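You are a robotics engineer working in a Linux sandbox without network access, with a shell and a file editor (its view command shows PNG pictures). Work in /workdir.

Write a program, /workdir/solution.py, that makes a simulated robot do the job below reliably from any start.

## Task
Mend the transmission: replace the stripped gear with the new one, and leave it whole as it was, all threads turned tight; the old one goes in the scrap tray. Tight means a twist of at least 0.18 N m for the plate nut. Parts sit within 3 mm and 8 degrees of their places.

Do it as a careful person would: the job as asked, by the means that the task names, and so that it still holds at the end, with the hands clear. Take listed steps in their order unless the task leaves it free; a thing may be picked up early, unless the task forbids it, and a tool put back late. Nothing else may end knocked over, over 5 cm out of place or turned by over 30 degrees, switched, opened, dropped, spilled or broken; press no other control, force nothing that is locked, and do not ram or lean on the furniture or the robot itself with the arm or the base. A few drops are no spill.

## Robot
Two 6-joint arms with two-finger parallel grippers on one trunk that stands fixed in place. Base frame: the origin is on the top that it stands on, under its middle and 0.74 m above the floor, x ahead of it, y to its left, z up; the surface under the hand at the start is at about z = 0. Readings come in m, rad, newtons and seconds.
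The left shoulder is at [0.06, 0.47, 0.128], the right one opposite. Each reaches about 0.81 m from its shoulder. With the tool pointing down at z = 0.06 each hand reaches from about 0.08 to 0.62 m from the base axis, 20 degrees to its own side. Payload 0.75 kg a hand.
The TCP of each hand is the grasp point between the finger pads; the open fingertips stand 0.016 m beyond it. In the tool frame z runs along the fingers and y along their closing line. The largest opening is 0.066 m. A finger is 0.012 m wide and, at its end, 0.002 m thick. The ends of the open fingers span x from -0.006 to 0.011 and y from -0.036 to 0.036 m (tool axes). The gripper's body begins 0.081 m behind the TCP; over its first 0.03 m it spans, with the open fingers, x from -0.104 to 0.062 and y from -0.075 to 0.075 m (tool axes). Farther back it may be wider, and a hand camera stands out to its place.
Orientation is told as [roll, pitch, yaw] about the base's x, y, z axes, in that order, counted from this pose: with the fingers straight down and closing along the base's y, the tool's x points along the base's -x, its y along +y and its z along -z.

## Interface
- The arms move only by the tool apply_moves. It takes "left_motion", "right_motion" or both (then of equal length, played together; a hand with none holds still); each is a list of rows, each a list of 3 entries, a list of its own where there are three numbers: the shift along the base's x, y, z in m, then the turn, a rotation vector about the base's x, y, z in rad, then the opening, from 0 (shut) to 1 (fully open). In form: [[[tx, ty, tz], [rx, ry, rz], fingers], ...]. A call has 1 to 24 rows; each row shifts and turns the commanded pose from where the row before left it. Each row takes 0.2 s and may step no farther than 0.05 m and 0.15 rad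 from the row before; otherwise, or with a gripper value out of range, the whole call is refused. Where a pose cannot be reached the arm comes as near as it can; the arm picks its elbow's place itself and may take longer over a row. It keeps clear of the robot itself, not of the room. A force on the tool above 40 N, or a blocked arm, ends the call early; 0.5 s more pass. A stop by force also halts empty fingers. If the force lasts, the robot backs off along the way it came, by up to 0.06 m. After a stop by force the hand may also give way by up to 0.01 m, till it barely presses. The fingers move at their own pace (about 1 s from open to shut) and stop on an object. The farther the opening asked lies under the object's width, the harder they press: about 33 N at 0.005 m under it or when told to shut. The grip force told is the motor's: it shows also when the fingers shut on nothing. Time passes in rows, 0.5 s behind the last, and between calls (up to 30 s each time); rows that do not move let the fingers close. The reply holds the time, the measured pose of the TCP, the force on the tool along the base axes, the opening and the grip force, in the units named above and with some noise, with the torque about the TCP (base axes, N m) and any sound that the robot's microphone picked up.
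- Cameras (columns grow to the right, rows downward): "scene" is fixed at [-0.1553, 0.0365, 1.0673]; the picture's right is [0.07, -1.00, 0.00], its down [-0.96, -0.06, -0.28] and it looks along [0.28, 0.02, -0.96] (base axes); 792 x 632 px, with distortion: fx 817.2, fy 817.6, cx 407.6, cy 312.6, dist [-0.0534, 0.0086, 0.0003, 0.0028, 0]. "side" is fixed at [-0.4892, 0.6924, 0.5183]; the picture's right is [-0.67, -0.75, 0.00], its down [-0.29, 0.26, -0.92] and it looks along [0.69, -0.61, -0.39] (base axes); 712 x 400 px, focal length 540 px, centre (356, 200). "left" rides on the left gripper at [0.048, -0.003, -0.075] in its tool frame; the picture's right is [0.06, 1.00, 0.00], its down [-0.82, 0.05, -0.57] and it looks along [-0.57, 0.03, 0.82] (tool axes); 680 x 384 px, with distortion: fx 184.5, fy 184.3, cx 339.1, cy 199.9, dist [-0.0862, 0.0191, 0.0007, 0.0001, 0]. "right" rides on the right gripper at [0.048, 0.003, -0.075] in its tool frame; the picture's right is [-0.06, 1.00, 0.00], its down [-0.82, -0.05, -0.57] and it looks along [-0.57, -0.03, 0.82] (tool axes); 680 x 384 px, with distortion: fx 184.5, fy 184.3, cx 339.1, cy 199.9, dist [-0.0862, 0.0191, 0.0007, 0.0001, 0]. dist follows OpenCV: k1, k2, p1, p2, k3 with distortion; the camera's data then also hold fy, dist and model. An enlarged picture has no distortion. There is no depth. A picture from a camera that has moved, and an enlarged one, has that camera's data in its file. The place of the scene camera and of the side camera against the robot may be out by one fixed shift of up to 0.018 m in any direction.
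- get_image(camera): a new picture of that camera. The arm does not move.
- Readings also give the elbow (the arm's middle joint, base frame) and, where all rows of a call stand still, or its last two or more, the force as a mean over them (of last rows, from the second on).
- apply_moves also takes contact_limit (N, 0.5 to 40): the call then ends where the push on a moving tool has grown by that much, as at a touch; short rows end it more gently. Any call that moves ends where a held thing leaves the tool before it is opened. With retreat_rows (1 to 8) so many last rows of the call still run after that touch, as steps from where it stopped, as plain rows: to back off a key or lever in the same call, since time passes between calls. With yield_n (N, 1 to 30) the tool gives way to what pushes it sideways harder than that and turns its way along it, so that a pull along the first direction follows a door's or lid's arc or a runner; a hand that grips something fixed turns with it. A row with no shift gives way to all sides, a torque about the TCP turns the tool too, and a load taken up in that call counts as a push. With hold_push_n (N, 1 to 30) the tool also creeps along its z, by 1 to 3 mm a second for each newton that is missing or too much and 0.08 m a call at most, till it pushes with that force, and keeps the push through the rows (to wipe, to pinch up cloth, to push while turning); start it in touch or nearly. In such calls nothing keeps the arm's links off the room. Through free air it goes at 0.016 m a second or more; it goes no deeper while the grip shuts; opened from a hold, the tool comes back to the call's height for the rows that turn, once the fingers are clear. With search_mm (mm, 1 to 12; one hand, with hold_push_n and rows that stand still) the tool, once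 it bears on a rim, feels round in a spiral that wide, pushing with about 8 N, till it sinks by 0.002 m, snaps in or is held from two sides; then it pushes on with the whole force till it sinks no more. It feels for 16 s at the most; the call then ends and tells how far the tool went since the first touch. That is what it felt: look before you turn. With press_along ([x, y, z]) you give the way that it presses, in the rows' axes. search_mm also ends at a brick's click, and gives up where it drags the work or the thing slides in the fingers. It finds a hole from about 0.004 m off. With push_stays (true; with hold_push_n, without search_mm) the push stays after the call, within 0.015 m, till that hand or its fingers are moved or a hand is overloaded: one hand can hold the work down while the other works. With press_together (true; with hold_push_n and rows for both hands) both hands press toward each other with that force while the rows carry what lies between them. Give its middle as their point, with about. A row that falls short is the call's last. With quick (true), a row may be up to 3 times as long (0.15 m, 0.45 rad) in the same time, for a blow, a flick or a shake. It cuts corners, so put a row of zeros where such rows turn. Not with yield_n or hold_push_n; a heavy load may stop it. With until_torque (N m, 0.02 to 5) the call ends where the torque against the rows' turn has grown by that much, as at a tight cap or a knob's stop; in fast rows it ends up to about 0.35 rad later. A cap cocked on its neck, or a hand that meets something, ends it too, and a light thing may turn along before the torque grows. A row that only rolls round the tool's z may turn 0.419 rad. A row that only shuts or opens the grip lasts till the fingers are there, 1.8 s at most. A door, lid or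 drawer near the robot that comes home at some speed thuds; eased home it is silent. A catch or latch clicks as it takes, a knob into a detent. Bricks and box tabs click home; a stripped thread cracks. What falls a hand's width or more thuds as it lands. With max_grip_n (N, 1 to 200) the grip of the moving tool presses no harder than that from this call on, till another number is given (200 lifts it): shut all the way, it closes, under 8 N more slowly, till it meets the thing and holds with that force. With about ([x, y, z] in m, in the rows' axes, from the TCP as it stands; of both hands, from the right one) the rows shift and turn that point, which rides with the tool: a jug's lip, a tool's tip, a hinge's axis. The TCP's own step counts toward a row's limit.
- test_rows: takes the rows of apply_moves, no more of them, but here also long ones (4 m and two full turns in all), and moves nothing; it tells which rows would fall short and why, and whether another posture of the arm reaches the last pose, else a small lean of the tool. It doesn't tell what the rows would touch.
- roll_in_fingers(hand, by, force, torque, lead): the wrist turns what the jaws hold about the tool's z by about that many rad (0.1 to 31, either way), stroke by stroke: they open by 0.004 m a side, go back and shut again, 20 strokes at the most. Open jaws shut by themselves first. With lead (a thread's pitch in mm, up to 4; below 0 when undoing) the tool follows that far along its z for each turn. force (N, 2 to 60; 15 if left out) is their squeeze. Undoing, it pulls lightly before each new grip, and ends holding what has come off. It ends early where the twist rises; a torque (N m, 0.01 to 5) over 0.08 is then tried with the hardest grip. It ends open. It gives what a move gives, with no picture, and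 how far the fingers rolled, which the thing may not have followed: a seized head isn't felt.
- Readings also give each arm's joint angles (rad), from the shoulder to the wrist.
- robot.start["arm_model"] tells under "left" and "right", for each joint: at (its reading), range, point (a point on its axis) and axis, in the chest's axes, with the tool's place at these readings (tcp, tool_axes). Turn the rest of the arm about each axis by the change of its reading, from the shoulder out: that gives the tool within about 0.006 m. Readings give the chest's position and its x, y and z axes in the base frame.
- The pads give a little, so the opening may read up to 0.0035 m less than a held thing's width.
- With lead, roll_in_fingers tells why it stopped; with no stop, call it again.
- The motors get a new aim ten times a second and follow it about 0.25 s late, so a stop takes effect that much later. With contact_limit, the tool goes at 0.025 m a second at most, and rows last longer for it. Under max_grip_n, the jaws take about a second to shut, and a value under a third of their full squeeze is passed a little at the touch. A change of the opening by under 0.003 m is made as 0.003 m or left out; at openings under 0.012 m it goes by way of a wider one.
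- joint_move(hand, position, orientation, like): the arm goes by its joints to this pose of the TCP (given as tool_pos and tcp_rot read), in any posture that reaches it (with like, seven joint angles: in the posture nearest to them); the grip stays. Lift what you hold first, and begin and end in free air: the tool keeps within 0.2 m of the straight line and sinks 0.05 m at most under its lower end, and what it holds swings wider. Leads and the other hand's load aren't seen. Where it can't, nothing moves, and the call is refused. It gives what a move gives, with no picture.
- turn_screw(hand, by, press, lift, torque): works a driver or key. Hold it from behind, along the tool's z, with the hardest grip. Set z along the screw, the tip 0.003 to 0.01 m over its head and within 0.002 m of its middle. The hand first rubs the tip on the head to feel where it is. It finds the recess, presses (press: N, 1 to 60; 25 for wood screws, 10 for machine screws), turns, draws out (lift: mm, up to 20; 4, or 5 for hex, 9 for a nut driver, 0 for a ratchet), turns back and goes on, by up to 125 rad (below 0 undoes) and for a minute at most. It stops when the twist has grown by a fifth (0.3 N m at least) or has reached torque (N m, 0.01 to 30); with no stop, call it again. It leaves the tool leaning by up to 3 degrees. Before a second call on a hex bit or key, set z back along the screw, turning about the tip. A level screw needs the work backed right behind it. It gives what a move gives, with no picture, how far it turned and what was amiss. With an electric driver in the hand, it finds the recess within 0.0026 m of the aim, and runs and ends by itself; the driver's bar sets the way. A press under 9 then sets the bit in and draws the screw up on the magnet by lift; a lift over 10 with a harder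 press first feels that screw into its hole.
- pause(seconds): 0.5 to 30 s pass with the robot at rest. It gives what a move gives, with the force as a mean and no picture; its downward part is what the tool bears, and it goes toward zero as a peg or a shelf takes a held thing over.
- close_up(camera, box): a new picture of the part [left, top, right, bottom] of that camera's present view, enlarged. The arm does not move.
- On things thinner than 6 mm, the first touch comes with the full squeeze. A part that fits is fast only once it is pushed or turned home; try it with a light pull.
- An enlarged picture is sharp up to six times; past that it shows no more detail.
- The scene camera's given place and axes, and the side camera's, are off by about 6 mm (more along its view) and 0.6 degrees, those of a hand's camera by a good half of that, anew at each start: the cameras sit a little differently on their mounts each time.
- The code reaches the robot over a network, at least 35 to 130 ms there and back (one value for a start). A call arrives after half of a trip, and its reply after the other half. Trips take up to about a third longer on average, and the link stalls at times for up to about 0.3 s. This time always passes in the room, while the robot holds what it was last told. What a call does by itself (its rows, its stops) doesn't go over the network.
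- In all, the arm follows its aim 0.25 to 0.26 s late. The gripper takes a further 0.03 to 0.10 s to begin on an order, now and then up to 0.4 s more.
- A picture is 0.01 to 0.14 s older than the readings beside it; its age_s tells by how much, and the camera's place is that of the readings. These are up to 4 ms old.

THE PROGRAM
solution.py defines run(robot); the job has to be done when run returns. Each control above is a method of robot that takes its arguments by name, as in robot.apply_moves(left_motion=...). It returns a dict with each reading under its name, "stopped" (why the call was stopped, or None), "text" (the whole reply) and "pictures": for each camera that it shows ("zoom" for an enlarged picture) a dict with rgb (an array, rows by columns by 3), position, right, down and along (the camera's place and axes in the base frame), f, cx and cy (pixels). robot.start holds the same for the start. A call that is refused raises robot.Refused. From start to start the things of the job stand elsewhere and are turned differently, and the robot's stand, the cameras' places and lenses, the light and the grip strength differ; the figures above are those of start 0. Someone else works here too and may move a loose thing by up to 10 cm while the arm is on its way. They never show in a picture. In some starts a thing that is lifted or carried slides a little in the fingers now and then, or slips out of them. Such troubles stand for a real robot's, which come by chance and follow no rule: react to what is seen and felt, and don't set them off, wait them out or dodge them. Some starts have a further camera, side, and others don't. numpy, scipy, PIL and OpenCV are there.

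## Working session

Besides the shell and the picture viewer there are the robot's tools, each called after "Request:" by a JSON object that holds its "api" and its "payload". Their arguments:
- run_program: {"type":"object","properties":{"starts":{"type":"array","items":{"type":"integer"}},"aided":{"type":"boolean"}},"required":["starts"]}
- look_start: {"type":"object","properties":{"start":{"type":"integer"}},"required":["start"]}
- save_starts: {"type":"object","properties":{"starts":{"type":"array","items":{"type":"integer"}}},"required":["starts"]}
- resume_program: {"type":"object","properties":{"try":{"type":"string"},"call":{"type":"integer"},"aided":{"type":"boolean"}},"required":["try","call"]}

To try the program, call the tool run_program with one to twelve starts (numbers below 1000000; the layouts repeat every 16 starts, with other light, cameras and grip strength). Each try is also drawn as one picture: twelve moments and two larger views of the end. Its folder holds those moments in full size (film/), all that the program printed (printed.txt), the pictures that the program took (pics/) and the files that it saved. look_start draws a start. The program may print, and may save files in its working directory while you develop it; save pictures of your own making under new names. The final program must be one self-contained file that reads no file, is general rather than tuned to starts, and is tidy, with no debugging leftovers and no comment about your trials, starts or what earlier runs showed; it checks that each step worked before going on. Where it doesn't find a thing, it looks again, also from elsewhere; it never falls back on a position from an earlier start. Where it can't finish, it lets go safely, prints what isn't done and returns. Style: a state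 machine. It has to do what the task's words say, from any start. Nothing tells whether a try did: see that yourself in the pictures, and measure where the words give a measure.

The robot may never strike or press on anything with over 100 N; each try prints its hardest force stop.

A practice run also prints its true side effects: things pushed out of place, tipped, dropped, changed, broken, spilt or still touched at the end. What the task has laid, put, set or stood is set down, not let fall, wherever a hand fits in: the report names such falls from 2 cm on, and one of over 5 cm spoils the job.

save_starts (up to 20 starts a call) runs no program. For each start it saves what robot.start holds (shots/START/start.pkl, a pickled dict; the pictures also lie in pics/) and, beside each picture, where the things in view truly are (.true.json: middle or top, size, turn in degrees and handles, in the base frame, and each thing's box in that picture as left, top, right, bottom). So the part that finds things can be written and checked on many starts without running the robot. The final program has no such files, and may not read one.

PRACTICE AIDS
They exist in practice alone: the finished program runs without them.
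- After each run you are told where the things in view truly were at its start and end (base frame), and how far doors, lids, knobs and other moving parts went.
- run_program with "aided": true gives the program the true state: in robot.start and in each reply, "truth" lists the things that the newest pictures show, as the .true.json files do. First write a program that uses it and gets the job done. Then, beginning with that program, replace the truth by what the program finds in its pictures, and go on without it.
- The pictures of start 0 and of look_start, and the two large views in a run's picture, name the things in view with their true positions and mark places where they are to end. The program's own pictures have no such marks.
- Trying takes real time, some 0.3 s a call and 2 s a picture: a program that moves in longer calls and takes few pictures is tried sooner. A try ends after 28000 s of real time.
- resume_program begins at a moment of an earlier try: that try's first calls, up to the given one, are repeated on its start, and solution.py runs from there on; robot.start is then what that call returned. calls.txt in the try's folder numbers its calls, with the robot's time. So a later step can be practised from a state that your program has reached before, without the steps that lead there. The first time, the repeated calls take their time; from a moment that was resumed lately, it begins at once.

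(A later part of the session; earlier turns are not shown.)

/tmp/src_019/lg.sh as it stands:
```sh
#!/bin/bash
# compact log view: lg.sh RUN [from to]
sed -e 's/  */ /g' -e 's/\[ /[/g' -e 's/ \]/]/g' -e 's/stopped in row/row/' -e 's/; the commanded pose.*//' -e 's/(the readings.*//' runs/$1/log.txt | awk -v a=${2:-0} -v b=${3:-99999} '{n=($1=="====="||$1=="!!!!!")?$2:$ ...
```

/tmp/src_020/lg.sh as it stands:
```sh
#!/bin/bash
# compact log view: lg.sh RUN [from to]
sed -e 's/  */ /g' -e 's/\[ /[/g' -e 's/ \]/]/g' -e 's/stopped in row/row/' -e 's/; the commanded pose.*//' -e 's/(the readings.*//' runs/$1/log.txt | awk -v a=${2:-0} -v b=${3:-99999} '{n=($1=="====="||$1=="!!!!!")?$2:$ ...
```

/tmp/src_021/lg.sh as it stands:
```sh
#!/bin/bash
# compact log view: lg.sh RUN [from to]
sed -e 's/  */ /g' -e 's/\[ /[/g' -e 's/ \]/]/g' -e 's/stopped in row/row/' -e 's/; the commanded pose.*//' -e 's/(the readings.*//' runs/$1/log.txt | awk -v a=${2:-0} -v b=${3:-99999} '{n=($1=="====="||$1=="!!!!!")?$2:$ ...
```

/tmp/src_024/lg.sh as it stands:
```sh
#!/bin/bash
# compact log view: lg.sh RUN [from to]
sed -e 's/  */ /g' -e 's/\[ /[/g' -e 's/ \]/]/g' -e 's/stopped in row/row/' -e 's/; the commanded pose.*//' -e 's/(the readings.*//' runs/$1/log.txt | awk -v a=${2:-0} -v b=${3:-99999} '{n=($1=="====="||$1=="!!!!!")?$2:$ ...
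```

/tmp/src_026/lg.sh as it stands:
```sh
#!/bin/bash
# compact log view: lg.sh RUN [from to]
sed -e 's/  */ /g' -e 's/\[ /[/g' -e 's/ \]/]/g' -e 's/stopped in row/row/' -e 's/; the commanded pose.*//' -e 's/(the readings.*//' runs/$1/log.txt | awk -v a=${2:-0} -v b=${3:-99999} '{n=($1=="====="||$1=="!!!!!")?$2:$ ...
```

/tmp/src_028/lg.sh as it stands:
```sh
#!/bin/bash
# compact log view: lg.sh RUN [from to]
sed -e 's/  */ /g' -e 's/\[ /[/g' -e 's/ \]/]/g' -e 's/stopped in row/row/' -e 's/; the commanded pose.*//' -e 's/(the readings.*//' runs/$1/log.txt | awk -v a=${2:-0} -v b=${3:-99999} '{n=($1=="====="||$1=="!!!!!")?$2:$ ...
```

Request:
{"api": "run_program", "payload": {"starts": [134,137,140,156,143,144,145,146,147,148,149,150]}}

```text
start 134: the program ran to its end; ended at 1152 s after 850 calls; force stops 0; side effects: none; picture: runs/029_start134/film.png
truly, at the start (base frame, m): new gear middle [0.053, 0.194, 0.006], turned 144.0 degrees; brass pinion middle [0.14, 0.074, 0.094], turned -90.0 degrees; output gear middle [0.14, 0.036, 0.09], turned -90.0 degrees; bearing plate middle [0.14, 0.06, 0.112], turned -90.0 degrees; output pulley middle [0.14, 0.036, 0.126], turned -90.0 degrees; plate nut middle [0.14, 0.146, 0.127], turned -90.0 degrees; plate nut middle [0.14, -0.026, 0.127], turned -90.0 degrees; shaft keeper middle [0.14, 0.036, 0.144], turned -90.0 degrees; stripped gear middle [0.14, 0.074, 0.076], turned -90.0 degrees; scrap tray top [0.225, -0.22, 0.004], turned -90.0 degrees; leaflet middle [0.304, 0.298, 0.133], turned -90.0 degrees; scrap tray middle [0.225, -0.22, 0.013], turned -90.0 degrees; pine blank middle [0.4, -0.24, 0.01], turned 91.0 degrees; cordless driver middle [0.533, 0.188, 0.028], turned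 90.0 degrees; wood screw middle [0.57, -0.21, 0.076], turned to 0.0 degrees (shut 0.0, open 3240.0); pine blank middle [0.4, -0.35, 0.01], turned 83.0 degrees
truly, at the end (base frame, m): new gear middle [0.14, 0.074, 0.076], turned -150.0 degrees; brass pinion middle [0.14, 0.073, 0.094], turned -90.0 degrees; output gear middle [0.14, 0.036, 0.09], turned -90.0 degrees; bearing plate middle [0.141, 0.06, 0.112], turned -90.0 degrees; output pulley middle [0.14, 0.036, 0.126], turned -90.0 degrees; plate nut middle [0.14, 0.146, 0.127], turned 156.0 degrees; plate nut middle [0.14, -0.026, 0.127], turned 47.0 degrees; shaft keeper middle [0.14, 0.036, 0.144], turned -78.0 degrees; stripped gear middle [0.228, -0.224, 0.01], turned 109.0 degrees; scrap tray top [0.225, -0.227, 0.004], turned -87.0 degrees; leaflet middle [0.304, 0.298, 0.133], turned -90.0 degrees; scrap tray middle [0.225, -0.227, 0.013], turned -87.0 degrees; pine blank middle [0.4, -0.24, 0.01], turned 91.0 degrees; pine blank middle [0.4, -0.35, 0.01], turned 83.0 degrees; wood block middle [0.177, -0.666, 0.023], turned -125.0 degrees; parts bin middle [0.207, -0.675, 0.045], turned 145.0 degrees
truly, parts that move: wood screw turns from 0 (shut) to 3240 (open) degrees: 0 at the start, 0 to 0 on the way, 0 at the end; cordless driver trigger slides from 0 (shut) to 7 (open) mm: -0 at the start, -0 to -0 on the way, -0 at the end
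fit: the plate sits badly in the fingers
park: the right arm was stopped: stopped in row 7 (right hand): the held thing left the tool; the commanded pose is now the measured one
The transmission is mended and the stripped gear lies in the scrap tray.
calls 851 real 1021 s

start 137: the program ran to its end; ended at 1174 s after 841 calls; force stops 0; side effects: none; picture: runs/029_start137/film.png
truly, at the start (base frame, m): lower sleeve middle [0.14, 0.036, 0.077], turned -90.0 degrees; new gear middle [0.009, 0.259, 0.006], turned 140.0 degrees; brass pinion middle [0.14, 0.074, 0.094], turned -90.0 degrees; output gear middle [0.14, 0.036, 0.09], turned -90.0 degrees; gear spacer middle [0.14, 0.036, 0.102], turned -90.0 degrees; bearing plate middle [0.14, 0.06, 0.112], turned -90.0 degrees; output pulley middle [0.14, 0.036, 0.126], turned -90.0 degrees; plate nut middle [0.14, 0.146, 0.127], turned -90.0 degrees; plate nut middle [0.14, -0.026, 0.127], turned -90.0 degrees; shaft keeper middle [0.14, 0.036, 0.144], turned -90.0 degrees; stripped gear middle [0.14, 0.074, 0.076], turned -90.0 degrees; scrap tray top [0.225, -0.22, 0.004], turned -90.0 degrees; leaflet middle [0.293, 0.345, 0.133], turned -89.0 degrees; scrap tray middle [0.225, -0.22, 0.013], turned -90.0 degrees; pine blank middle [0.4, -0.24, 0.01], turned 91.0 degrees; driver chuck middle [0.45, 0.281, 0.028], turned to 0.0 degrees (shut 0.0, open 360.0)
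truly, at the end (base frame, m): lower sleeve middle [0.14, 0.036, 0.077], turned -90.0 degrees; new gear middle [0.14, 0.073, 0.076], turned 150.0 degrees; brass pinion middle [0.14, 0.074, 0.094], turned -90.0 degrees; output gear middle [0.14, 0.036, 0.09], turned -90.0 degrees; gear spacer middle [0.14, 0.036, 0.102], turned -90.0 degrees; bearing plate middle [0.14, 0.06, 0.112], turned -90.0 degrees; output pulley middle [0.14, 0.035, 0.126], turned -90.0 degrees; plate nut middle [0.14, 0.146, 0.127], turned 160.0 degrees; plate nut middle [0.14, -0.026, 0.127], turned 41.0 degrees; shaft keeper middle [0.14, 0.036, 0.144], turned -45.0 degrees; stripped gear middle [0.225, -0.21, 0.01], turned 106.0 degrees; scrap tray top [0.225, -0.22, 0.004], turned -90.0 degrees; leaflet middle [0.293, 0.345, 0.133], turned -89.0 degrees; scrap tray middle [0.225, -0.22, 0.013], turned -90.0 degrees; pine blank middle [0.4, -0.35, 0.01], turned 83.0 degrees; pine blank middle [0.4, -0.24, 0.01], turned 91.0 degrees
truly, parts that move: driver chuck turns from 0 (shut) to 360 (open) degrees: 0 at the start, 0 to 0 on the way, 0 at the end; wood screw turns from 0 (shut) to 3240 (open) degrees: 0 at the start, 0 to 0 on the way, 0 at the end; cordless driver trigger slides from 0 (shut) to 7 (open) mm: -0 at the start, -0 to -0 on the way, -0 at the end
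The transmission is mended and the stripped gear lies in the scrap tray.
calls 842 real 1000 s

start 140: the program ran to its end; ended at 1145 s after 814 calls; force stops 0; side effects: none; picture: runs/029_start140/film.png
truly, at the start (base frame, m): lower sleeve middle [0.14, 0.036, 0.077], turned -90.0 degrees; new gear middle [0.101, 0.264, 0.006], turned 128.0 degrees; brass pinion middle [0.14, 0.074, 0.094], turned -90.0 degrees; output gear middle [0.14, 0.036, 0.09], turned -90.0 degrees; bearing plate middle [0.14, 0.06, 0.112], turned -90.0 degrees; output pulley middle [0.14, 0.036, 0.126], turned -90.0 degrees; plate nut middle [0.14, 0.146, 0.127], turned -90.0 degrees; plate nut middle [0.14, -0.026, 0.127], turned -90.0 degrees; shaft keeper middle [0.14, 0.036, 0.144], turned -90.0 degrees; stripped gear middle [0.14, 0.074, 0.076], turned -90.0 degrees; scrap tray top [0.231, -0.002, 0.004], turned 93.0 degrees; leaflet middle [0.295, 0.298, 0.133], turned -91.0 degrees; scrap tray middle [0.231, -0.002, 0.013], turned 93.0 degrees; cordless driver middle [0.533, 0.187, 0.028], turned 90.0 degrees; pine blank middle [0.4, -0.24, 0.01], turned 91.0 degrees; wood screw middle [0.57, -0.09, 0.076], turned to 0.0 degrees (shut 0.0, open 3240.0)
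truly, at the end (base frame, m): lower sleeve middle [0.14, 0.036, 0.077], turned -90.0 degrees; new gear middle [0.14, 0.074, 0.076], turned 150.0 degrees; brass pinion middle [0.14, 0.073, 0.094], turned -90.0 degrees; output gear middle [0.14, 0.036, 0.09], turned -90.0 degrees; bearing plate middle [0.14, 0.06, 0.112], turned -90.0 degrees; output pulley middle [0.14, 0.035, 0.126], turned -90.0 degrees; plate nut middle [0.14, 0.146, 0.127], turned 165.0 degrees; plate nut middle [0.14, -0.026, 0.127], turned 40.0 degrees; shaft keeper middle [0.14, 0.036, 0.144], turned -89.0 degrees; stripped gear middle [0.229, -0.001, 0.01], turned -32.0 degrees; scrap tray top [0.231, -0.001, 0.004], turned 93.0 degrees; leaflet middle [0.295, 0.298, 0.133], turned -91.0 degrees; pine blank middle [0.4, -0.35, 0.01], turned 83.0 degrees; pine blank middle [0.4, -0.24, 0.01], turned 91.0 degrees; scrap tray middle [0.231, -0.001, 0.013], turned 93.0 degrees
truly, parts that move: wood screw turns from 0 (shut) to 3240 (open) degrees: 0 at the start, 0 to 0 on the way, 0 at the end; wood screw turns from 0 (shut) to 3240 (open) degrees: 0 at the start, 0 to 0 on the way, 0 at the end; wood screw turns from 0 (shut) to 3240 (open) degrees: 0 at the start, 0 to 0 on the way, 0 at the end; cordless driver trigger slides from 0 (shut) to 7 (open) mm: -0 at the start, -0 to -0 on the way, -0 at the end
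The transmission is mended and the stripped gear lies in the scrap tray.
calls 815 real 990 s

start 156: the program ran to its end; ended at 1138 s after 849 calls; force stops 0; side effects: none; picture: runs/029_start156/film.png
truly, at the start (base frame, m): new gear middle [0.101, 0.264, 0.006], turned 128.0 degrees; brass pinion middle [0.14, 0.074, 0.094], turned -90.0 degrees; output gear middle [0.14, 0.036, 0.09], turned -90.0 degrees; bearing plate middle [0.14, 0.06, 0.112], turned -90.0 degrees; output pulley middle [0.14, 0.036, 0.126], turned -90.0 degrees; plate nut middle [0.14, 0.146, 0.127], turned -90.0 degrees; plate nut middle [0.14, -0.026, 0.127], turned -90.0 degrees; shaft keeper middle [0.14, 0.036, 0.144], turned -90.0 degrees; stripped gear middle [0.14, 0.074, 0.076], turned -90.0 degrees; scrap tray top [0.231, -0.002, 0.004], turned 93.0 degrees; leaflet middle [0.295, 0.298, 0.133], turned -91.0 degrees; driver chuck middle [0.45, 0.281, 0.028], turned to 0.0 degrees (shut 0.0, open 360.0); cordless driver trigger middle [0.496, 0.187, 0.028], slid to -0.0 (shut 0.0, open 0.007); cordless driver middle [0.533, 0.187, 0.028], turned 90.0 degrees; pine blank middle [0.4, -0.35, 0.01], turned 83.0 degrees; scrap tray middle [0.231, -0.002, 0.013], turned 93.0 degrees
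truly, at the end (base frame, m): new gear middle [0.14, 0.074, 0.076], turned -150.0 degrees; brass pinion middle [0.14, 0.074, 0.094], turned -90.0 degrees; output gear middle [0.14, 0.036, 0.09], turned -90.0 degrees; bearing plate middle [0.14, 0.06, 0.112], turned -90.0 degrees; output pulley middle [0.14, 0.036, 0.126], turned -90.0 degrees; plate nut middle [0.14, 0.146, 0.127], turned 159.0 degrees; plate nut middle [0.14, -0.026, 0.127], turned 43.0 degrees; shaft keeper middle [0.14, 0.036, 0.144], turned -91.0 degrees; stripped gear middle [0.23, 0.0, 0.01], turned -28.0 degrees; scrap tray top [0.231, -0.001, 0.004], turned 93.0 degrees; leaflet middle [0.295, 0.298, 0.133], turned -91.0 degrees; pine blank middle [0.4, -0.35, 0.01], turned 83.0 degrees; pine blank middle [0.4, -0.24, 0.01], turned 91.0 degrees; scrap tray middle [0.231, -0.001, 0.013], turned 93.0 degrees; wood block middle [0.177, -0.666, 0.023], turned -125.0 degrees; cordless driver trigger middle [0.496, 0.187, 0.028], slid to -0.0 (shut 0.0, open 0.007)
truly, parts that move: driver chuck turns from 0 (shut) to 360 (open) degrees: 0 at the start, 0 to 0 on the way, 0 at the end; cordless driver trigger slides from 0 (shut) to 7 (open) mm: -0 at the start, -0 to -0 on the way, -0 at the end; wood screw turns from 0 (shut) to 3240 (open) degrees: 0 at the start, 0 to 0 on the way, 0 at the end
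The transmission is mended and the stripped gear lies in the scrap tray.
calls 850 real 1052 s

start 143: the program ran to its end; ended at 1115 s after 840 calls; force stops 0; side effects: none; picture: runs/029_start143/film.png
truly, at the start (base frame, m): new gear middle [0.027, 0.19, 0.006], turned -70.0 degrees; brass pinion middle [0.14, 0.074, 0.094], turned -90.0 degrees; output gear middle [0.14, 0.036, 0.09], turned -90.0 degrees; bearing plate middle [0.14, 0.06, 0.112], turned -90.0 degrees; output pulley middle [0.14, 0.036, 0.126], turned -90.0 degrees; plate nut middle [0.14, 0.146, 0.127], turned -90.0 degrees; plate nut middle [0.14, -0.026, 0.127], turned -90.0 degrees; shaft keeper middle [0.14, 0.036, 0.144], turned -90.0 degrees; stripped gear middle [0.14, 0.074, 0.076], turned -90.0 degrees; scrap tray top [0.225, -0.22, 0.004], turned -90.0 degrees; leaflet middle [0.301, 0.257, 0.133], turned -90.0 degrees; scrap tray middle [0.225, -0.22, 0.013], turned -90.0 degrees; pine blank middle [0.4, -0.24, 0.01], turned 91.0 degrees; cordless driver middle [0.533, 0.188, 0.028], turned 90.0 degrees; pine blank middle [0.4, -0.35, 0.01], turned 83.0 degrees; drill battery pack middle [0.61, 0.165, 0.039], turned 90.0 degrees
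truly, at the end (base frame, m): new gear middle [0.14, 0.074, 0.076], turned -30.0 degrees; brass pinion middle [0.14, 0.074, 0.094], turned -90.0 degrees; output gear middle [0.14, 0.036, 0.09], turned -90.0 degrees; bearing plate middle [0.14, 0.061, 0.112], turned -90.0 degrees; output pulley middle [0.14, 0.036, 0.126], turned -90.0 degrees; plate nut middle [0.14, 0.146, 0.127], turned 172.0 degrees; plate nut middle [0.14, -0.026, 0.127], turned 40.0 degrees; shaft keeper middle [0.14, 0.036, 0.144], turned -114.0 degrees; stripped gear middle [0.225, -0.209, 0.01], turned 109.0 degrees; scrap tray top [0.225, -0.22, 0.004], turned -90.0 degrees; leaflet middle [0.301, 0.257, 0.133], turned -90.0 degrees; scrap tray middle [0.225, -0.22, 0.013], turned -90.0 degrees; pine blank middle [0.4, -0.35, 0.01], turned 83.0 degrees; pine blank middle [0.4, -0.24, 0.01], turned 91.0 degrees; wood block middle [0.177, -0.666, 0.023], turned -125.0 degrees; parts bin middle [0.207, -0.675, 0.045], turned 145.0 degrees
pick_up: the pinion is not where it lay
The transmission is mended and the stripped gear lies in the scrap tray.
calls 841 real 1038 s

start 144: the program ran to its end; ended at 1094 s after 805 calls; force stops 0; side effects: none; picture: runs/029_start144/film.png
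truly, at the start (base frame, m): lower sleeve middle [0.14, 0.036, 0.077], turned -90.0 degrees; new gear middle [-0.012, 0.256, 0.006], turned -105.0 degrees; brass pinion middle [0.14, 0.074, 0.094], turned -90.0 degrees; output gear middle [0.14, 0.036, 0.09], turned -90.0 degrees; gear spacer middle [0.14, 0.036, 0.102], turned -90.0 degrees; bearing plate middle [0.14, 0.06, 0.112], turned -90.0 degrees; output pulley middle [0.14, 0.036, 0.126], turned -90.0 degrees; plate nut middle [0.14, 0.146, 0.127], turned -90.0 degrees; plate nut middle [0.14, -0.026, 0.127], turned -90.0 degrees; shaft keeper middle [0.14, 0.036, 0.144], turned -90.0 degrees; stripped gear middle [0.14, 0.074, 0.076], turned -90.0 degrees; scrap tray top [0.225, -0.22, 0.004], turned -90.0 degrees; leaflet middle [0.307, 0.301, 0.133], turned -91.0 degrees; scrap tray middle [0.225, -0.22, 0.013], turned -90.0 degrees; pine blank middle [0.4, -0.24, 0.01], turned 91.0 degrees; cordless driver trigger middle [0.496, 0.187, 0.028], slid to -0.0 (shut 0.0, open 0.007)
truly, at the end (base frame, m): lower sleeve middle [0.14, 0.036, 0.077], turned -90.0 degrees; new gear middle [0.14, 0.074, 0.076], turned -90.0 degrees; brass pinion middle [0.14, 0.073, 0.094], turned -90.0 degrees; output gear middle [0.14, 0.036, 0.09], turned -90.0 degrees; gear spacer middle [0.14, 0.036, 0.102], turned -90.0 degrees; bearing plate middle [0.14, 0.06, 0.112], turned -90.0 degrees; output pulley middle [0.14, 0.036, 0.126], turned -91.0 degrees; plate nut middle [0.14, 0.146, 0.127], turned 144.0 degrees; plate nut middle [0.14, -0.026, 0.127], turned 29.0 degrees; shaft keeper middle [0.14, 0.036, 0.144], turned -90.0 degrees; stripped gear middle [0.224, -0.21, 0.01], turned 111.0 degrees; scrap tray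 top [0.225, -0.22, 0.004], turned -90.0 degrees; leaflet middle [0.307, 0.301, 0.133], turned -91.0 degrees; scrap tray middle [0.225, -0.22, 0.013], turned -90.0 degrees; pine blank middle [0.4, -0.35, 0.01], turned 83.0 degrees; pine blank middle [0.4, -0.24, 0.01], turned 91.0 degrees
truly, parts that move: cordless driver trigger slides from 0 (shut) to 7 (open) mm: -0 at the start, -0 to -0 on the way, -0 at the end; wood screw turns from 0 (shut) to 3240 (open) degrees: 0 at the start, 0 to 0 on the way, 0 at the end
The transmission is mended and the stripped gear lies in the scrap tray.
calls 806 real 935 s

start 145: the program ran to its end; ended at 1105 s after 820 calls; force stops 0; side effects: none; picture: runs/029_start145/film.png
truly, at the start (base frame, m): lower sleeve middle [0.14, 0.036, 0.077], turned -90.0 degrees; new gear middle [0.131, 0.242, 0.006], turned -10.0 degrees; brass pinion middle [0.14, 0.074, 0.094], turned -90.0 degrees; output gear middle [0.14, 0.036, 0.09], turned -90.0 degrees; gear spacer middle [0.14, 0.036, 0.102], turned -90.0 degrees; bearing plate middle [0.14, 0.06, 0.112], turned -90.0 degrees; output pulley middle [0.14, 0.036, 0.126], turned -90.0 degrees; plate nut middle [0.14, 0.146, 0.127], turned -90.0 degrees; plate nut middle [0.14, -0.026, 0.127], turned -90.0 degrees; shaft keeper middle [0.14, 0.036, 0.144], turned -90.0 degrees; stripped gear middle [0.14, 0.074, 0.076], turned -90.0 degrees; scrap tray top [0.225, -0.22, 0.004], turned -90.0 degrees; leaflet middle [0.292, 0.328, 0.133], turned -90.0 degrees; scrap tray middle [0.225, -0.22, 0.013], turned -90.0 degrees; pine blank middle [0.4, -0.24, 0.01], turned 91.0 degrees; wood screw middle [0.57, -0.09, 0.076], turned to 0.0 degrees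 (shut 0.0, open 3240.0)
truly, at the end (base frame, m): lower sleeve middle [0.14, 0.036, 0.077], turned -90.0 degrees; new gear middle [0.14, 0.074, 0.076], turned 90.0 degrees; brass pinion middle [0.14, 0.074, 0.094], turned -90.0 degrees; output gear middle [0.14, 0.036, 0.09], turned -90.0 degrees; gear spacer middle [0.14, 0.036, 0.102], turned -90.0 degrees; bearing plate middle [0.14, 0.06, 0.112], turned -90.0 degrees; output pulley middle [0.14, 0.036, 0.126], turned -91.0 degrees; plate nut middle [0.14, 0.146, 0.127], turned 148.0 degrees; plate nut middle [0.14, -0.026, 0.127], turned 21.0 degrees; shaft keeper middle [0.14, 0.036, 0.144], turned -90.0 degrees; stripped gear middle [0.224, -0.21, 0.01], turned 110.0 degrees; scrap tray top [0.225, -0.22, 0.004], turned -90.0 degrees; leaflet middle [0.292, 0.328, 0.133], turned -90.0 degrees; scrap tray middle [0.225, -0.22, 0.013], turned -90.0 degrees; pine blank middle [0.4, -0.35, 0.01], turned 83.0 degrees; pine blank middle [0.4, -0.24, 0.01], turned 91.0 degrees
truly, parts that move: wood screw turns from 0 (shut) to 3240 (open) degrees: 0 at the start, 0 to 0 on the way, 0 at the end; cordless driver trigger slides from 0 (shut) to 7 (open) mm: -0 at the start, -0 to -0 on the way, -0 at the end
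The transmission is mended and the stripped gear lies in the scrap tray.
calls 821 real 990 s

start 146: the program ran to its end; ended at 1134 s after 819 calls; force stops 0; side effects: none; picture: runs/029_start146/film.png
truly, at the start (base frame, m): new gear middle [0.023, 0.311, 0.006], turned -24.0 degrees; brass pinion middle [0.14, 0.074, 0.094], turned -90.0 degrees; output gear middle [0.14, 0.036, 0.09], turned -90.0 degrees; bearing plate middle [0.14, 0.06, 0.112], turned -90.0 degrees; output pulley middle [0.14, 0.036, 0.126], turned -90.0 degrees; plate nut middle [0.14, 0.146, 0.127], turned -90.0 degrees; plate nut middle [0.14, -0.026, 0.127], turned -90.0 degrees; shaft keeper middle [0.14, 0.036, 0.144], turned -90.0 degrees; stripped gear middle [0.14, 0.074, 0.076], turned -90.0 degrees; scrap tray top [0.225, -0.22, 0.004], turned -90.0 degrees; leaflet middle [0.284, 0.321, 0.133], turned -91.0 degrees; scrap tray middle [0.225, -0.22, 0.013], turned -90.0 degrees; pine blank middle [0.4, -0.24, 0.01], turned 91.0 degrees; driver chuck middle [0.45, 0.281, 0.028], turned to 0.0 degrees (shut 0.0, open 360.0); cordless driver middle [0.533, 0.187, 0.028], turned 90.0 degrees; wood screw middle [0.57, -0.09, 0.076], turned to 0.0 degrees (shut 0.0, open 3240.0)
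truly, at the end (base frame, m): new gear middle [0.14, 0.073, 0.076], turned -30.0 degrees; brass pinion middle [0.14, 0.074, 0.094], turned -90.0 degrees; output gear middle [0.14, 0.036, 0.09], turned -90.0 degrees; bearing plate middle [0.14, 0.061, 0.112], turned -90.0 degrees; output pulley middle [0.14, 0.035, 0.126], turned -90.0 degrees; plate nut middle [0.14, 0.146, 0.127], turned 152.0 degrees; plate nut middle [0.14, -0.026, 0.127], turned 38.0 degrees; shaft keeper middle [0.14, 0.036, 0.144], turned 0.0 degrees; stripped gear middle [0.225, -0.211, 0.01], turned 110.0 degrees; scrap tray top [0.225, -0.219, 0.004], turned -90.0 degrees; leaflet middle [0.284, 0.321, 0.133], turned -91.0 degrees; scrap tray middle [0.225, -0.219, 0.013], turned -90.0 degrees; pine blank middle [0.4, -0.35, 0.01], turned 83.0 degrees; pine blank middle [0.4, -0.24, 0.01], turned 91.0 degrees; wood block middle [0.177, -0.666, 0.023], turned -125.0 degrees; parts bin middle [0.207, -0.675, 0.045], turned 145.0 degrees
truly, parts that move: driver chuck turns from 0 (shut) to 360 (open) degrees: 0 at the start, 0 to 0 on the way, 0 at the end; wood screw turns from 0 (shut) to 3240 (open) degrees: 0 at the start, 0 to 0 on the way, 0 at the end; wood screw turns from 0 (shut) to 3240 (open) degrees: 0 at the start, 0 to 0 on the way, 0 at the end; wood screw turns from 0 (shut) to 3240 (open) degrees: 0 at the start, 0 to 0 on the way, 0 at the end; cordless driver trigger slides from 0 (shut) to 7 (open) mm: -0 at the start, -0 to -0 on the way, -0 at the end
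The transmission is mended and the stripped gear lies in the scrap tray.
calls 820 real 975 s

start 147: the program ran to its end; ended at 1130 s after 855 calls; force stops 0; side effects: none; picture: runs/029_start147/film.png
truly, at the start (base frame, m): new gear middle [0.077, 0.296, 0.006], turned 34.0 degrees; brass pinion middle [0.14, 0.074, 0.094], turned -90.0 degrees; output gear middle [0.14, 0.036, 0.09], turned -90.0 degrees; bearing plate middle [0.14, 0.06, 0.112], turned -90.0 degrees; output pulley middle [0.14, 0.036, 0.126], turned -90.0 degrees; plate nut middle [0.14, 0.146, 0.127], turned -90.0 degrees; plate nut middle [0.14, -0.026, 0.127], turned -90.0 degrees; shaft keeper middle [0.14, 0.036, 0.144], turned -90.0 degrees; stripped gear middle [0.14, 0.074, 0.076], turned -90.0 degrees; scrap tray top [0.225, -0.22, 0.004], turned -90.0 degrees; leaflet middle [0.29, 0.317, 0.133], turned -87.0 degrees; pine blank middle [0.4, -0.35, 0.01], turned 83.0 degrees; cordless driver middle [0.533, 0.187, 0.028], turned 90.0 degrees; pine blank middle [0.4, -0.24, 0.01], turned 91.0 degrees; wood screw middle [0.57, -0.21, 0.076], turned to 0.0 degrees (shut 0.0, open 3240.0); wood block middle [0.226, -0.7, 0.039], turned -125.0 degrees
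truly, at the end (base frame, m): new gear middle [0.14, 0.074, 0.076], turned 30.0 degrees; brass pinion middle [0.14, 0.074, 0.094], turned -90.0 degrees; output gear middle [0.14, 0.036, 0.09], turned -90.0 degrees; bearing plate middle [0.14, 0.061, 0.112], turned -90.0 degrees; output pulley middle [0.14, 0.036, 0.126], turned -90.0 degrees; plate nut middle [0.14, 0.146, 0.127], turned 129.0 degrees; plate nut middle [0.14, -0.026, 0.127], turned 25.0 degrees; shaft keeper middle [0.14, 0.036, 0.144], turned -90.0 degrees; stripped gear middle [0.227, -0.211, 0.01], turned 119.0 degrees; scrap tray top [0.225, -0.22, 0.004], turned -90.0 degrees; leaflet middle [0.29, 0.317, 0.133], turned -87.0 degrees; scrap tray middle [0.225, -0.22, 0.013], turned -90.0 degrees; pine blank middle [0.4, -0.35, 0.01], turned 83.0 degrees; pine blank middle [0.4, -0.24, 0.01], turned 91.0 degrees; parts bin middle [0.207, -0.675, 0.045], turned 145.0 degrees
truly, parts that move: wood screw turns from 0 (shut) to 3240 (open) degrees: 0 at the start, 0 to 0 on the way, 0 at the end; wood screw turns from 0 (shut) to 3240 (open) degrees: 0 at the start, 0 to 0 on the way, 0 at the end; wood screw turns from 0 (shut) to 3240 (open) degrees: 0 at the start, 0 to 0 on the way, 0 at the end; cordless driver trigger slides from 0 (shut) to 7 (open) mm: -0 at the start, -0 to -0 on the way, -0 at the end
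fit: the left arm was stopped: stopped in row 6 (left hand): the held thing left the tool; the commanded pose is now the measured one
The transmission is mended and the stripped gear lies in the scrap tray.
calls 856 real 984 s

start 148: the program ran to its end; ended at 1148 s after 841 calls; force stops 0; side effects: none; picture: runs/029_start148/film.png
truly, at the start (base frame, m): new gear middle [0.075, 0.309, 0.006], turned 80.0 degrees; brass pinion middle [0.14, 0.074, 0.094], turned -90.0 degrees; output gear middle [0.14, 0.036, 0.09], turned -90.0 degrees; bearing plate middle [0.14, 0.06, 0.112], turned -90.0 degrees; output pulley middle [0.14, 0.036, 0.126], turned -90.0 degrees; plate nut middle [0.14, 0.146, 0.127], turned -90.0 degrees; plate nut middle [0.14, -0.026, 0.127], turned -90.0 degrees; shaft keeper middle [0.14, 0.036, 0.144], turned -90.0 degrees; stripped gear middle [0.14, 0.074, 0.076], turned -90.0 degrees; scrap tray top [0.225, -0.22, 0.004], turned -90.0 degrees; leaflet middle [0.298, 0.283, 0.133], turned -88.0 degrees; scrap tray middle [0.225, -0.22, 0.013], turned -90.0 degrees; pine blank middle [0.4, -0.24, 0.01], turned 91.0 degrees; cordless driver middle [0.533, 0.188, 0.028], turned 90.0 degrees; wood screw middle [0.57, -0.09, 0.076], turned to 0.0 degrees (shut 0.0, open 3240.0); pine blank middle [0.4, -0.35, 0.01], turned 83.0 degrees
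truly, at the end (base frame, m): new gear middle [0.14, 0.074, 0.076], turned 90.0 degrees; brass pinion middle [0.14, 0.073, 0.094], turned -90.0 degrees; output gear middle [0.14, 0.036, 0.09], turned -90.0 degrees; bearing plate middle [0.141, 0.06, 0.112], turned -90.0 degrees; output pulley middle [0.14, 0.036, 0.126], turned -89.0 degrees; plate nut middle [0.14, 0.146, 0.127], turned 134.0 degrees; plate nut middle [0.14, -0.026, 0.127], turned 14.0 degrees; shaft keeper middle [0.14, 0.036, 0.144], turned -90.0 degrees; stripped gear middle [0.226, -0.216, 0.01], turned 117.0 degrees; scrap tray top [0.222, -0.225, 0.004], turned -90.0 degrees; leaflet middle [0.298, 0.283, 0.133], turned -88.0 degrees; scrap tray middle [0.222, -0.225, 0.013], turned -90.0 degrees; pine blank middle [0.4, -0.35, 0.01], turned 83.0 degrees; pine blank middle [0.4, -0.24, 0.01], turned 91.0 degrees; cordless driver trigger middle [0.496, 0.187, 0.028], slid to -0.0 (shut 0.0, open 0.007); parts bin middle [0.207, -0.675, 0.045], turned 145.0 degrees
truly, parts that move: wood screw turns from 0 (shut) to 3240 (open) degrees: 0 at the start, 0 to 0 on the way, 0 at the end; cordless driver trigger slides from 0 (shut) to 7 (open) mm: -0 at the start, -0 to -0 on the way, -0 at the end
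lift_off: the left arm was stopped: stopped in row 1 (left hand): the held thing left the tool; the commanded pose is now the measured one
The transmission is mended and the stripped gear lies in the scrap tray.
calls 842 real 985 s

start 149: the program ran to its end; ended at 1130 s after 803 calls; force stops 0; side effects: none; picture: runs/029_start149/film.png
truly, at the start (base frame, m): lower sleeve middle [0.14, 0.036, 0.077], turned -90.0 degrees; new gear middle [0.008, 0.297, 0.006], turned -91.0 degrees; brass pinion middle [0.14, 0.074, 0.094], turned -90.0 degrees; output gear middle [0.14, 0.036, 0.09], turned -90.0 degrees; bearing plate middle [0.14, 0.06, 0.112], turned -90.0 degrees; output pulley middle [0.14, 0.036, 0.126], turned -90.0 degrees; plate nut middle [0.14, 0.146, 0.127], turned -90.0 degrees; plate nut middle [0.14, -0.026, 0.127], turned -90.0 degrees; shaft keeper middle [0.14, 0.036, 0.144], turned -90.0 degrees; stripped gear middle [0.14, 0.074, 0.076], turned -90.0 degrees; scrap tray top [0.225, -0.22, 0.004], turned -90.0 degrees; leaflet middle [0.299, 0.317, 0.133], turned -89.0 degrees; scrap tray middle [0.225, -0.22, 0.013], turned -90.0 degrees; driver chuck middle [0.45, 0.281, 0.028], turned to 0.0 degrees (shut 0.0, open 360.0); pine blank middle [0.4, -0.24, 0.01], turned 91.0 degrees; cordless driver middle [0.533, 0.188, 0.028], turned 90.0 degrees
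truly, at the end (base frame, m): lower sleeve middle [0.14, 0.036, 0.077], turned -90.0 degrees; new gear middle [0.14, 0.074, 0.076], turned -90.0 degrees; brass pinion middle [0.14, 0.074, 0.094], turned -90.0 degrees; output gear middle [0.14, 0.036, 0.09], turned -90.0 degrees; bearing plate middle [0.14, 0.06, 0.112], turned -90.0 degrees; output pulley middle [0.14, 0.036, 0.126], turned -90.0 degrees; plate nut middle [0.14, 0.146, 0.127], turned 145.0 degrees; plate nut middle [0.14, -0.026, 0.127], turned 9.0 degrees; shaft keeper middle [0.14, 0.036, 0.144], turned -90.0 degrees; stripped gear middle [0.227, -0.211, 0.01], turned 118.0 degrees; scrap tray top [0.226, -0.219, 0.004], turned -90.0 degrees; leaflet middle [0.299, 0.317, 0.133], turned -89.0 degrees; scrap tray middle [0.226, -0.219, 0.013], turned -90.0 degrees; pine blank middle [0.4, -0.35, 0.01], turned 83.0 degrees; pine blank middle [0.4, -0.24, 0.01], turned 91.0 degrees; driver chuck middle [0.45, 0.281, 0.028], turned to 0.0 degrees (shut 0.0, open 360.0)
truly, parts that move: driver chuck turns from 0 (shut) to 360 (open) degrees: 0 at the start, 0 to 0 on the way, 0 at the end; wood screw turns from 0 (shut) to 3240 (open) degrees: 0 at the start, 0 to 0 on the way, 0 at the end; cordless driver trigger slides from 0 (shut) to 7 (open) mm: -0 at the start, -0 to -0 on the way, -0 at the end
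The transmission is mended and the stripped gear lies in the scrap tray.
calls 804 real 1006 s

start 150: the program ran to its end; ended at 698 s after 556 calls; force stops 0; side effects: none; picture: runs/029_start150/film.png
truly, at the start (base frame, m): lower sleeve middle [0.14, 0.036, 0.077], turned -90.0 degrees; new gear middle [0.053, 0.194, 0.006], turned 144.0 degrees; brass pinion middle [0.14, 0.074, 0.094], turned -90.0 degrees; output gear middle [0.14, 0.036, 0.09], turned -90.0 degrees; gear spacer middle [0.14, 0.036, 0.102], turned -90.0 degrees; bearing plate middle [0.14, 0.06, 0.112], turned -90.0 degrees; output pulley middle [0.14, 0.036, 0.126], turned -90.0 degrees; plate nut middle [0.14, 0.146, 0.127], turned -90.0 degrees; plate nut middle [0.14, -0.026, 0.127], turned -90.0 degrees; shaft keeper middle [0.14, 0.036, 0.144], turned -90.0 degrees; stripped gear middle [0.14, 0.074, 0.076], turned -90.0 degrees; scrap tray top [0.225, -0.22, 0.004], turned -90.0 degrees; leaflet middle [0.304, 0.298, 0.133], turned -90.0 degrees; scrap tray middle [0.225, -0.22, 0.013], turned -90.0 degrees; pine blank middle [0.4, -0.24, 0.01], turned 91.0 degrees; cordless driver middle [0.533, 0.187, 0.028], turned 90.0 degrees
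truly, at the end (base frame, m): lower sleeve middle [0.14, 0.036, 0.077], turned -90.0 degrees; new gear middle [0.14, 0.073, 0.076], turned -150.0 degrees; brass pinion middle [0.14, 0.074, 0.094], turned -90.0 degrees; output gear middle [0.14, 0.036, 0.09], turned -90.0 degrees; gear spacer middle [0.153, -0.386, 0.005], turned -91.0 degrees; bearing plate middle [0.067, -0.215, 0.005], turned -91.0 degrees; output pulley middle [-0.012, -0.184, 0.009], turned -91.0 degrees; plate nut middle [0.144, 0.294, 0.01], turned -176.0 degrees; plate nut middle [0.126, -0.175, 0.01], turned 136.0 degrees; shaft keeper middle [0.126, -0.266, 0.008], turned -1.0 degrees; stripped gear middle [0.227, -0.21, 0.01], turned 108.0 degrees; scrap tray top [0.225, -0.22, 0.004], turned -90.0 degrees; scrap tray middle [0.225, -0.22, 0.013], turned -90.0 degrees; leaflet middle [0.304, 0.298, 0.133], turned -90.0 degrees; pine blank middle [0.4, -0.35, 0.01], turned 83.0 degrees; wood block middle [0.177, -0.666, 0.023], turned -125.0 degrees
truly, parts that move: wood screw turns from 0 (shut) to 3240 (open) degrees: 0 at the start, 0 to 0 on the way, 0 at the end
pick_up: the spacer is not where it lay
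pick_up: the right arm was stopped: out of reach
pick_up: the right arm was stopped: out of reach
pick_up: the right arm was stopped: out of reach
pick_up: the right arm was stopped: out of reach
pick_up: the right arm was stopped: out of reach
calls 557 real 589 s
```

```bash
cd /workdir; src/lg.sh 029_start150 506 548 250
```

```text
506 r travel<pick_up t660 [196.9 -331.1 190.1] [0.2 0.2 90.3] lag [0.2 -1.4 3.2] F [3.6, 2.3, 0.7] Mz 0.0 w 0.0356 0.0 
508 r pick_up t662 [196.2 -331. 72.8] [0.2 0.2 90.2] lag [-0.2 1.2 -0.8] F [0.2, -0.5, 2.4] Mz 0.0 w 0.0356 0.1 
509 sight_lying spacer True share 0.96 n 88 strain 0.1 fits 1 0.8s moved [0. -0. -0.] [0. 0.01 -0.] at [195.4 -330.2 0.] 90.1 off [-0.4 -0.3 0.]
510 r pick_up t664 [194.3 -329.9 37.] [0.3 0.1 89.9] lag [0.6 0.2 -0.1] F [0.0, 0.0, 2.4] Mz 0.01 w 0.0356 0.1 
511 sight_lying spacer False share 0.03 n 3 strain 0.0 fits 1 0.7s moved [0. 0. 0.] [0. 0. 0.]
!!!!! 511 pick_up the spacer is not where it lay
===== 511 recover spacer
512 r rise<recover t666 [195.8 -329.8 192.] [-0.3 -0. 89.8] lag [1.3 1.4 6.9] F [-0.3, 0.9, -3.6] Mz 0.0 w 0.0356 0.1 
===== 512 choose spacer
===== 512 find spacer
513 r travel<look_round<search t667 [196. -330. 228.2] [-0.1 -0.1 89.8] lag [0.5 1.7 7.9] F [-0.1, -0.2, -3.3] Mz 0.01 w 0.0658 0.1 
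515 sight_lying spacer True share 0.99 n 91 strain 0.2 fits 1 0.6s moved [0.1 0.1 -0.1] [0.03 -0.02 -0.] at [145.6 -392.2 0.] 90.1 off [0.2 -0. 0.]
516 r travel<look_round<search t669 [139.4 -251.1 190.4] [0.3 0.3 90.] lag [0.7 6.1 4.9] F [-1.2, -2.7, -1.5] Mz 0.03 w 0.0658 0.1 
517 r travel<look_round<search t670 [147.1 -391.9 230.2] [-0.3 0.1 89.8] lag [-1.5 -2. 1.4] F [1.7, 1.3, 1.9] Mz 0.0 w 0.0658 0.0 
519 sight_lying spacer True share 0.96 n 88 strain 0.3 fits 1 0.6s moved [-0. -0. -0.1] [-0.01 0.01 -0.] at [144.7 -391.8 0.] 90.1 off [0. 0.4 0.]
===== 519 choose spacer
===== 519 pick_up spacer
520 r travel<pick_up t672 [143.2 -391.8 191.] [0.3 -0.2 39.6] lag [0.6 0.3 0.5] F [1.3, 1.0, 2.2] Mz 0.01 w 0.0356 0.0 
525 r pick_up t674 [143.3 -392.7 98.6] [-0.1 15.8 40.5] lag [1.3 -0.5 -25.6] F [-0.1, 0.5, 2.8] Mz -0.04 w 0.0356 0.1 ["right hand out of reach, approached as far as the arm can: row 5 (row 5: the arm would meet the robot's body; short by 0.006 m and
!!!!! 525 pick_up the right arm was stopped: out of reach
===== 525 recover spacer
526 r rise<recover t676 [143.5 -395.5 189.3] [-0.1 0.3 40.2] lag [2.2 3.8 6.8] F [1.0, -0.3, -2.7] Mz 0.0 w 0.0356 0.1 
527 r resync<rise<recover t676 [143.5 -395.3 189.7] [-0.2 0.2 40.3] lag [2.5 3.4 6.3] F [-0.8, -1.0, 0.3] Mz 0.0 w 0.0356 0.1 
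===== 527 choose spacer
===== 527 pick_up spacer
528 r travel<pick_up t678 [144.3 -390.8 189.9] [0.2 0.2 70.] lag [2.6 2.7 4.1] F [-1.9, -2.1, -2.9] Mz 0.02 w 0.0356 0.2 
533 r pick_up t680 [144.2 -392.7 100.4] [0.6 15.8 69.9] lag [0.3 -0.5 -27.6] F [-0.9, 1.3, 2.3] Mz -0.03 w 0.0356 0.1 ["right hand out of reach, approached as far as the arm can: row 5 (row 5: the arm would meet the robot's body; short by 0.007 m and
!!!!! 533 pick_up the right arm was stopped: out of reach
===== 533 recover spacer
534 r rise<recover t681 [142.8 -393.7 187.2] [-0.3 0.3 70.1] lag [3.2 2.3 8.5] F [0.2, 1.0, -2.2] Mz 0.01 w 0.0356 0.0 
535 r resync<rise<recover t682 [142.9 -393.9 187.7] [-0.3 0.3 70.2] lag [3.1 2.3 8.] F [-0.3, -0.4, 1.5] Mz 0.05 w 0.0356 0.1 
===== 535 choose spacer
===== 535 pick_up spacer
536 r travel<pick_up t683 [144.6 -390.2 189.] [0.2 -0. 130.1] lag [2.8 1.5 4.8] F [-1.3, -2.0, -2.2] Mz -0.02 w 0.0356 0.0 
541 r pick_up t686 [144.1 -392. 100.3] [1.6 15.6 130.3] lag [0.8 -0.7 -26.7] F [-0.4, 0.0, 3.3] Mz 0.0 w 0.0356 0.1 ["right hand out of reach, approached as far as the arm can: row 7 (row 7: the arm would meet the robot's body; short by 0.012 m and 0
!!!!! 541 pick_up the right arm was stopped: out of reach
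===== 541 recover spacer
542 r rise<recover t688 [143.2 -393.7 188.6] [-0. 0.4 130.3] lag [2.2 2.9 8.] F [0.9, 0.5, -3.3] Mz -0.03 w 0.0356 0.0 
543 r resync<rise<recover t688 [143. -393.7 189.5] [-0. 0.3 130.3] lag [2.4 2.8 6.7] F [-0.4, -0.6, 1.2] Mz -0.05 w 0.0356 0.1 
===== 543 choose spacer
===== 543 pick_up spacer
544 r travel<pick_up t690 [145.2 -391.1 189.1] [-0.1 0.3 10.2] lag [2.2 2.6 4.9] F [-0.6, -1.2, -1.8] Mz -0.02 w 0.0356 0.1 
```

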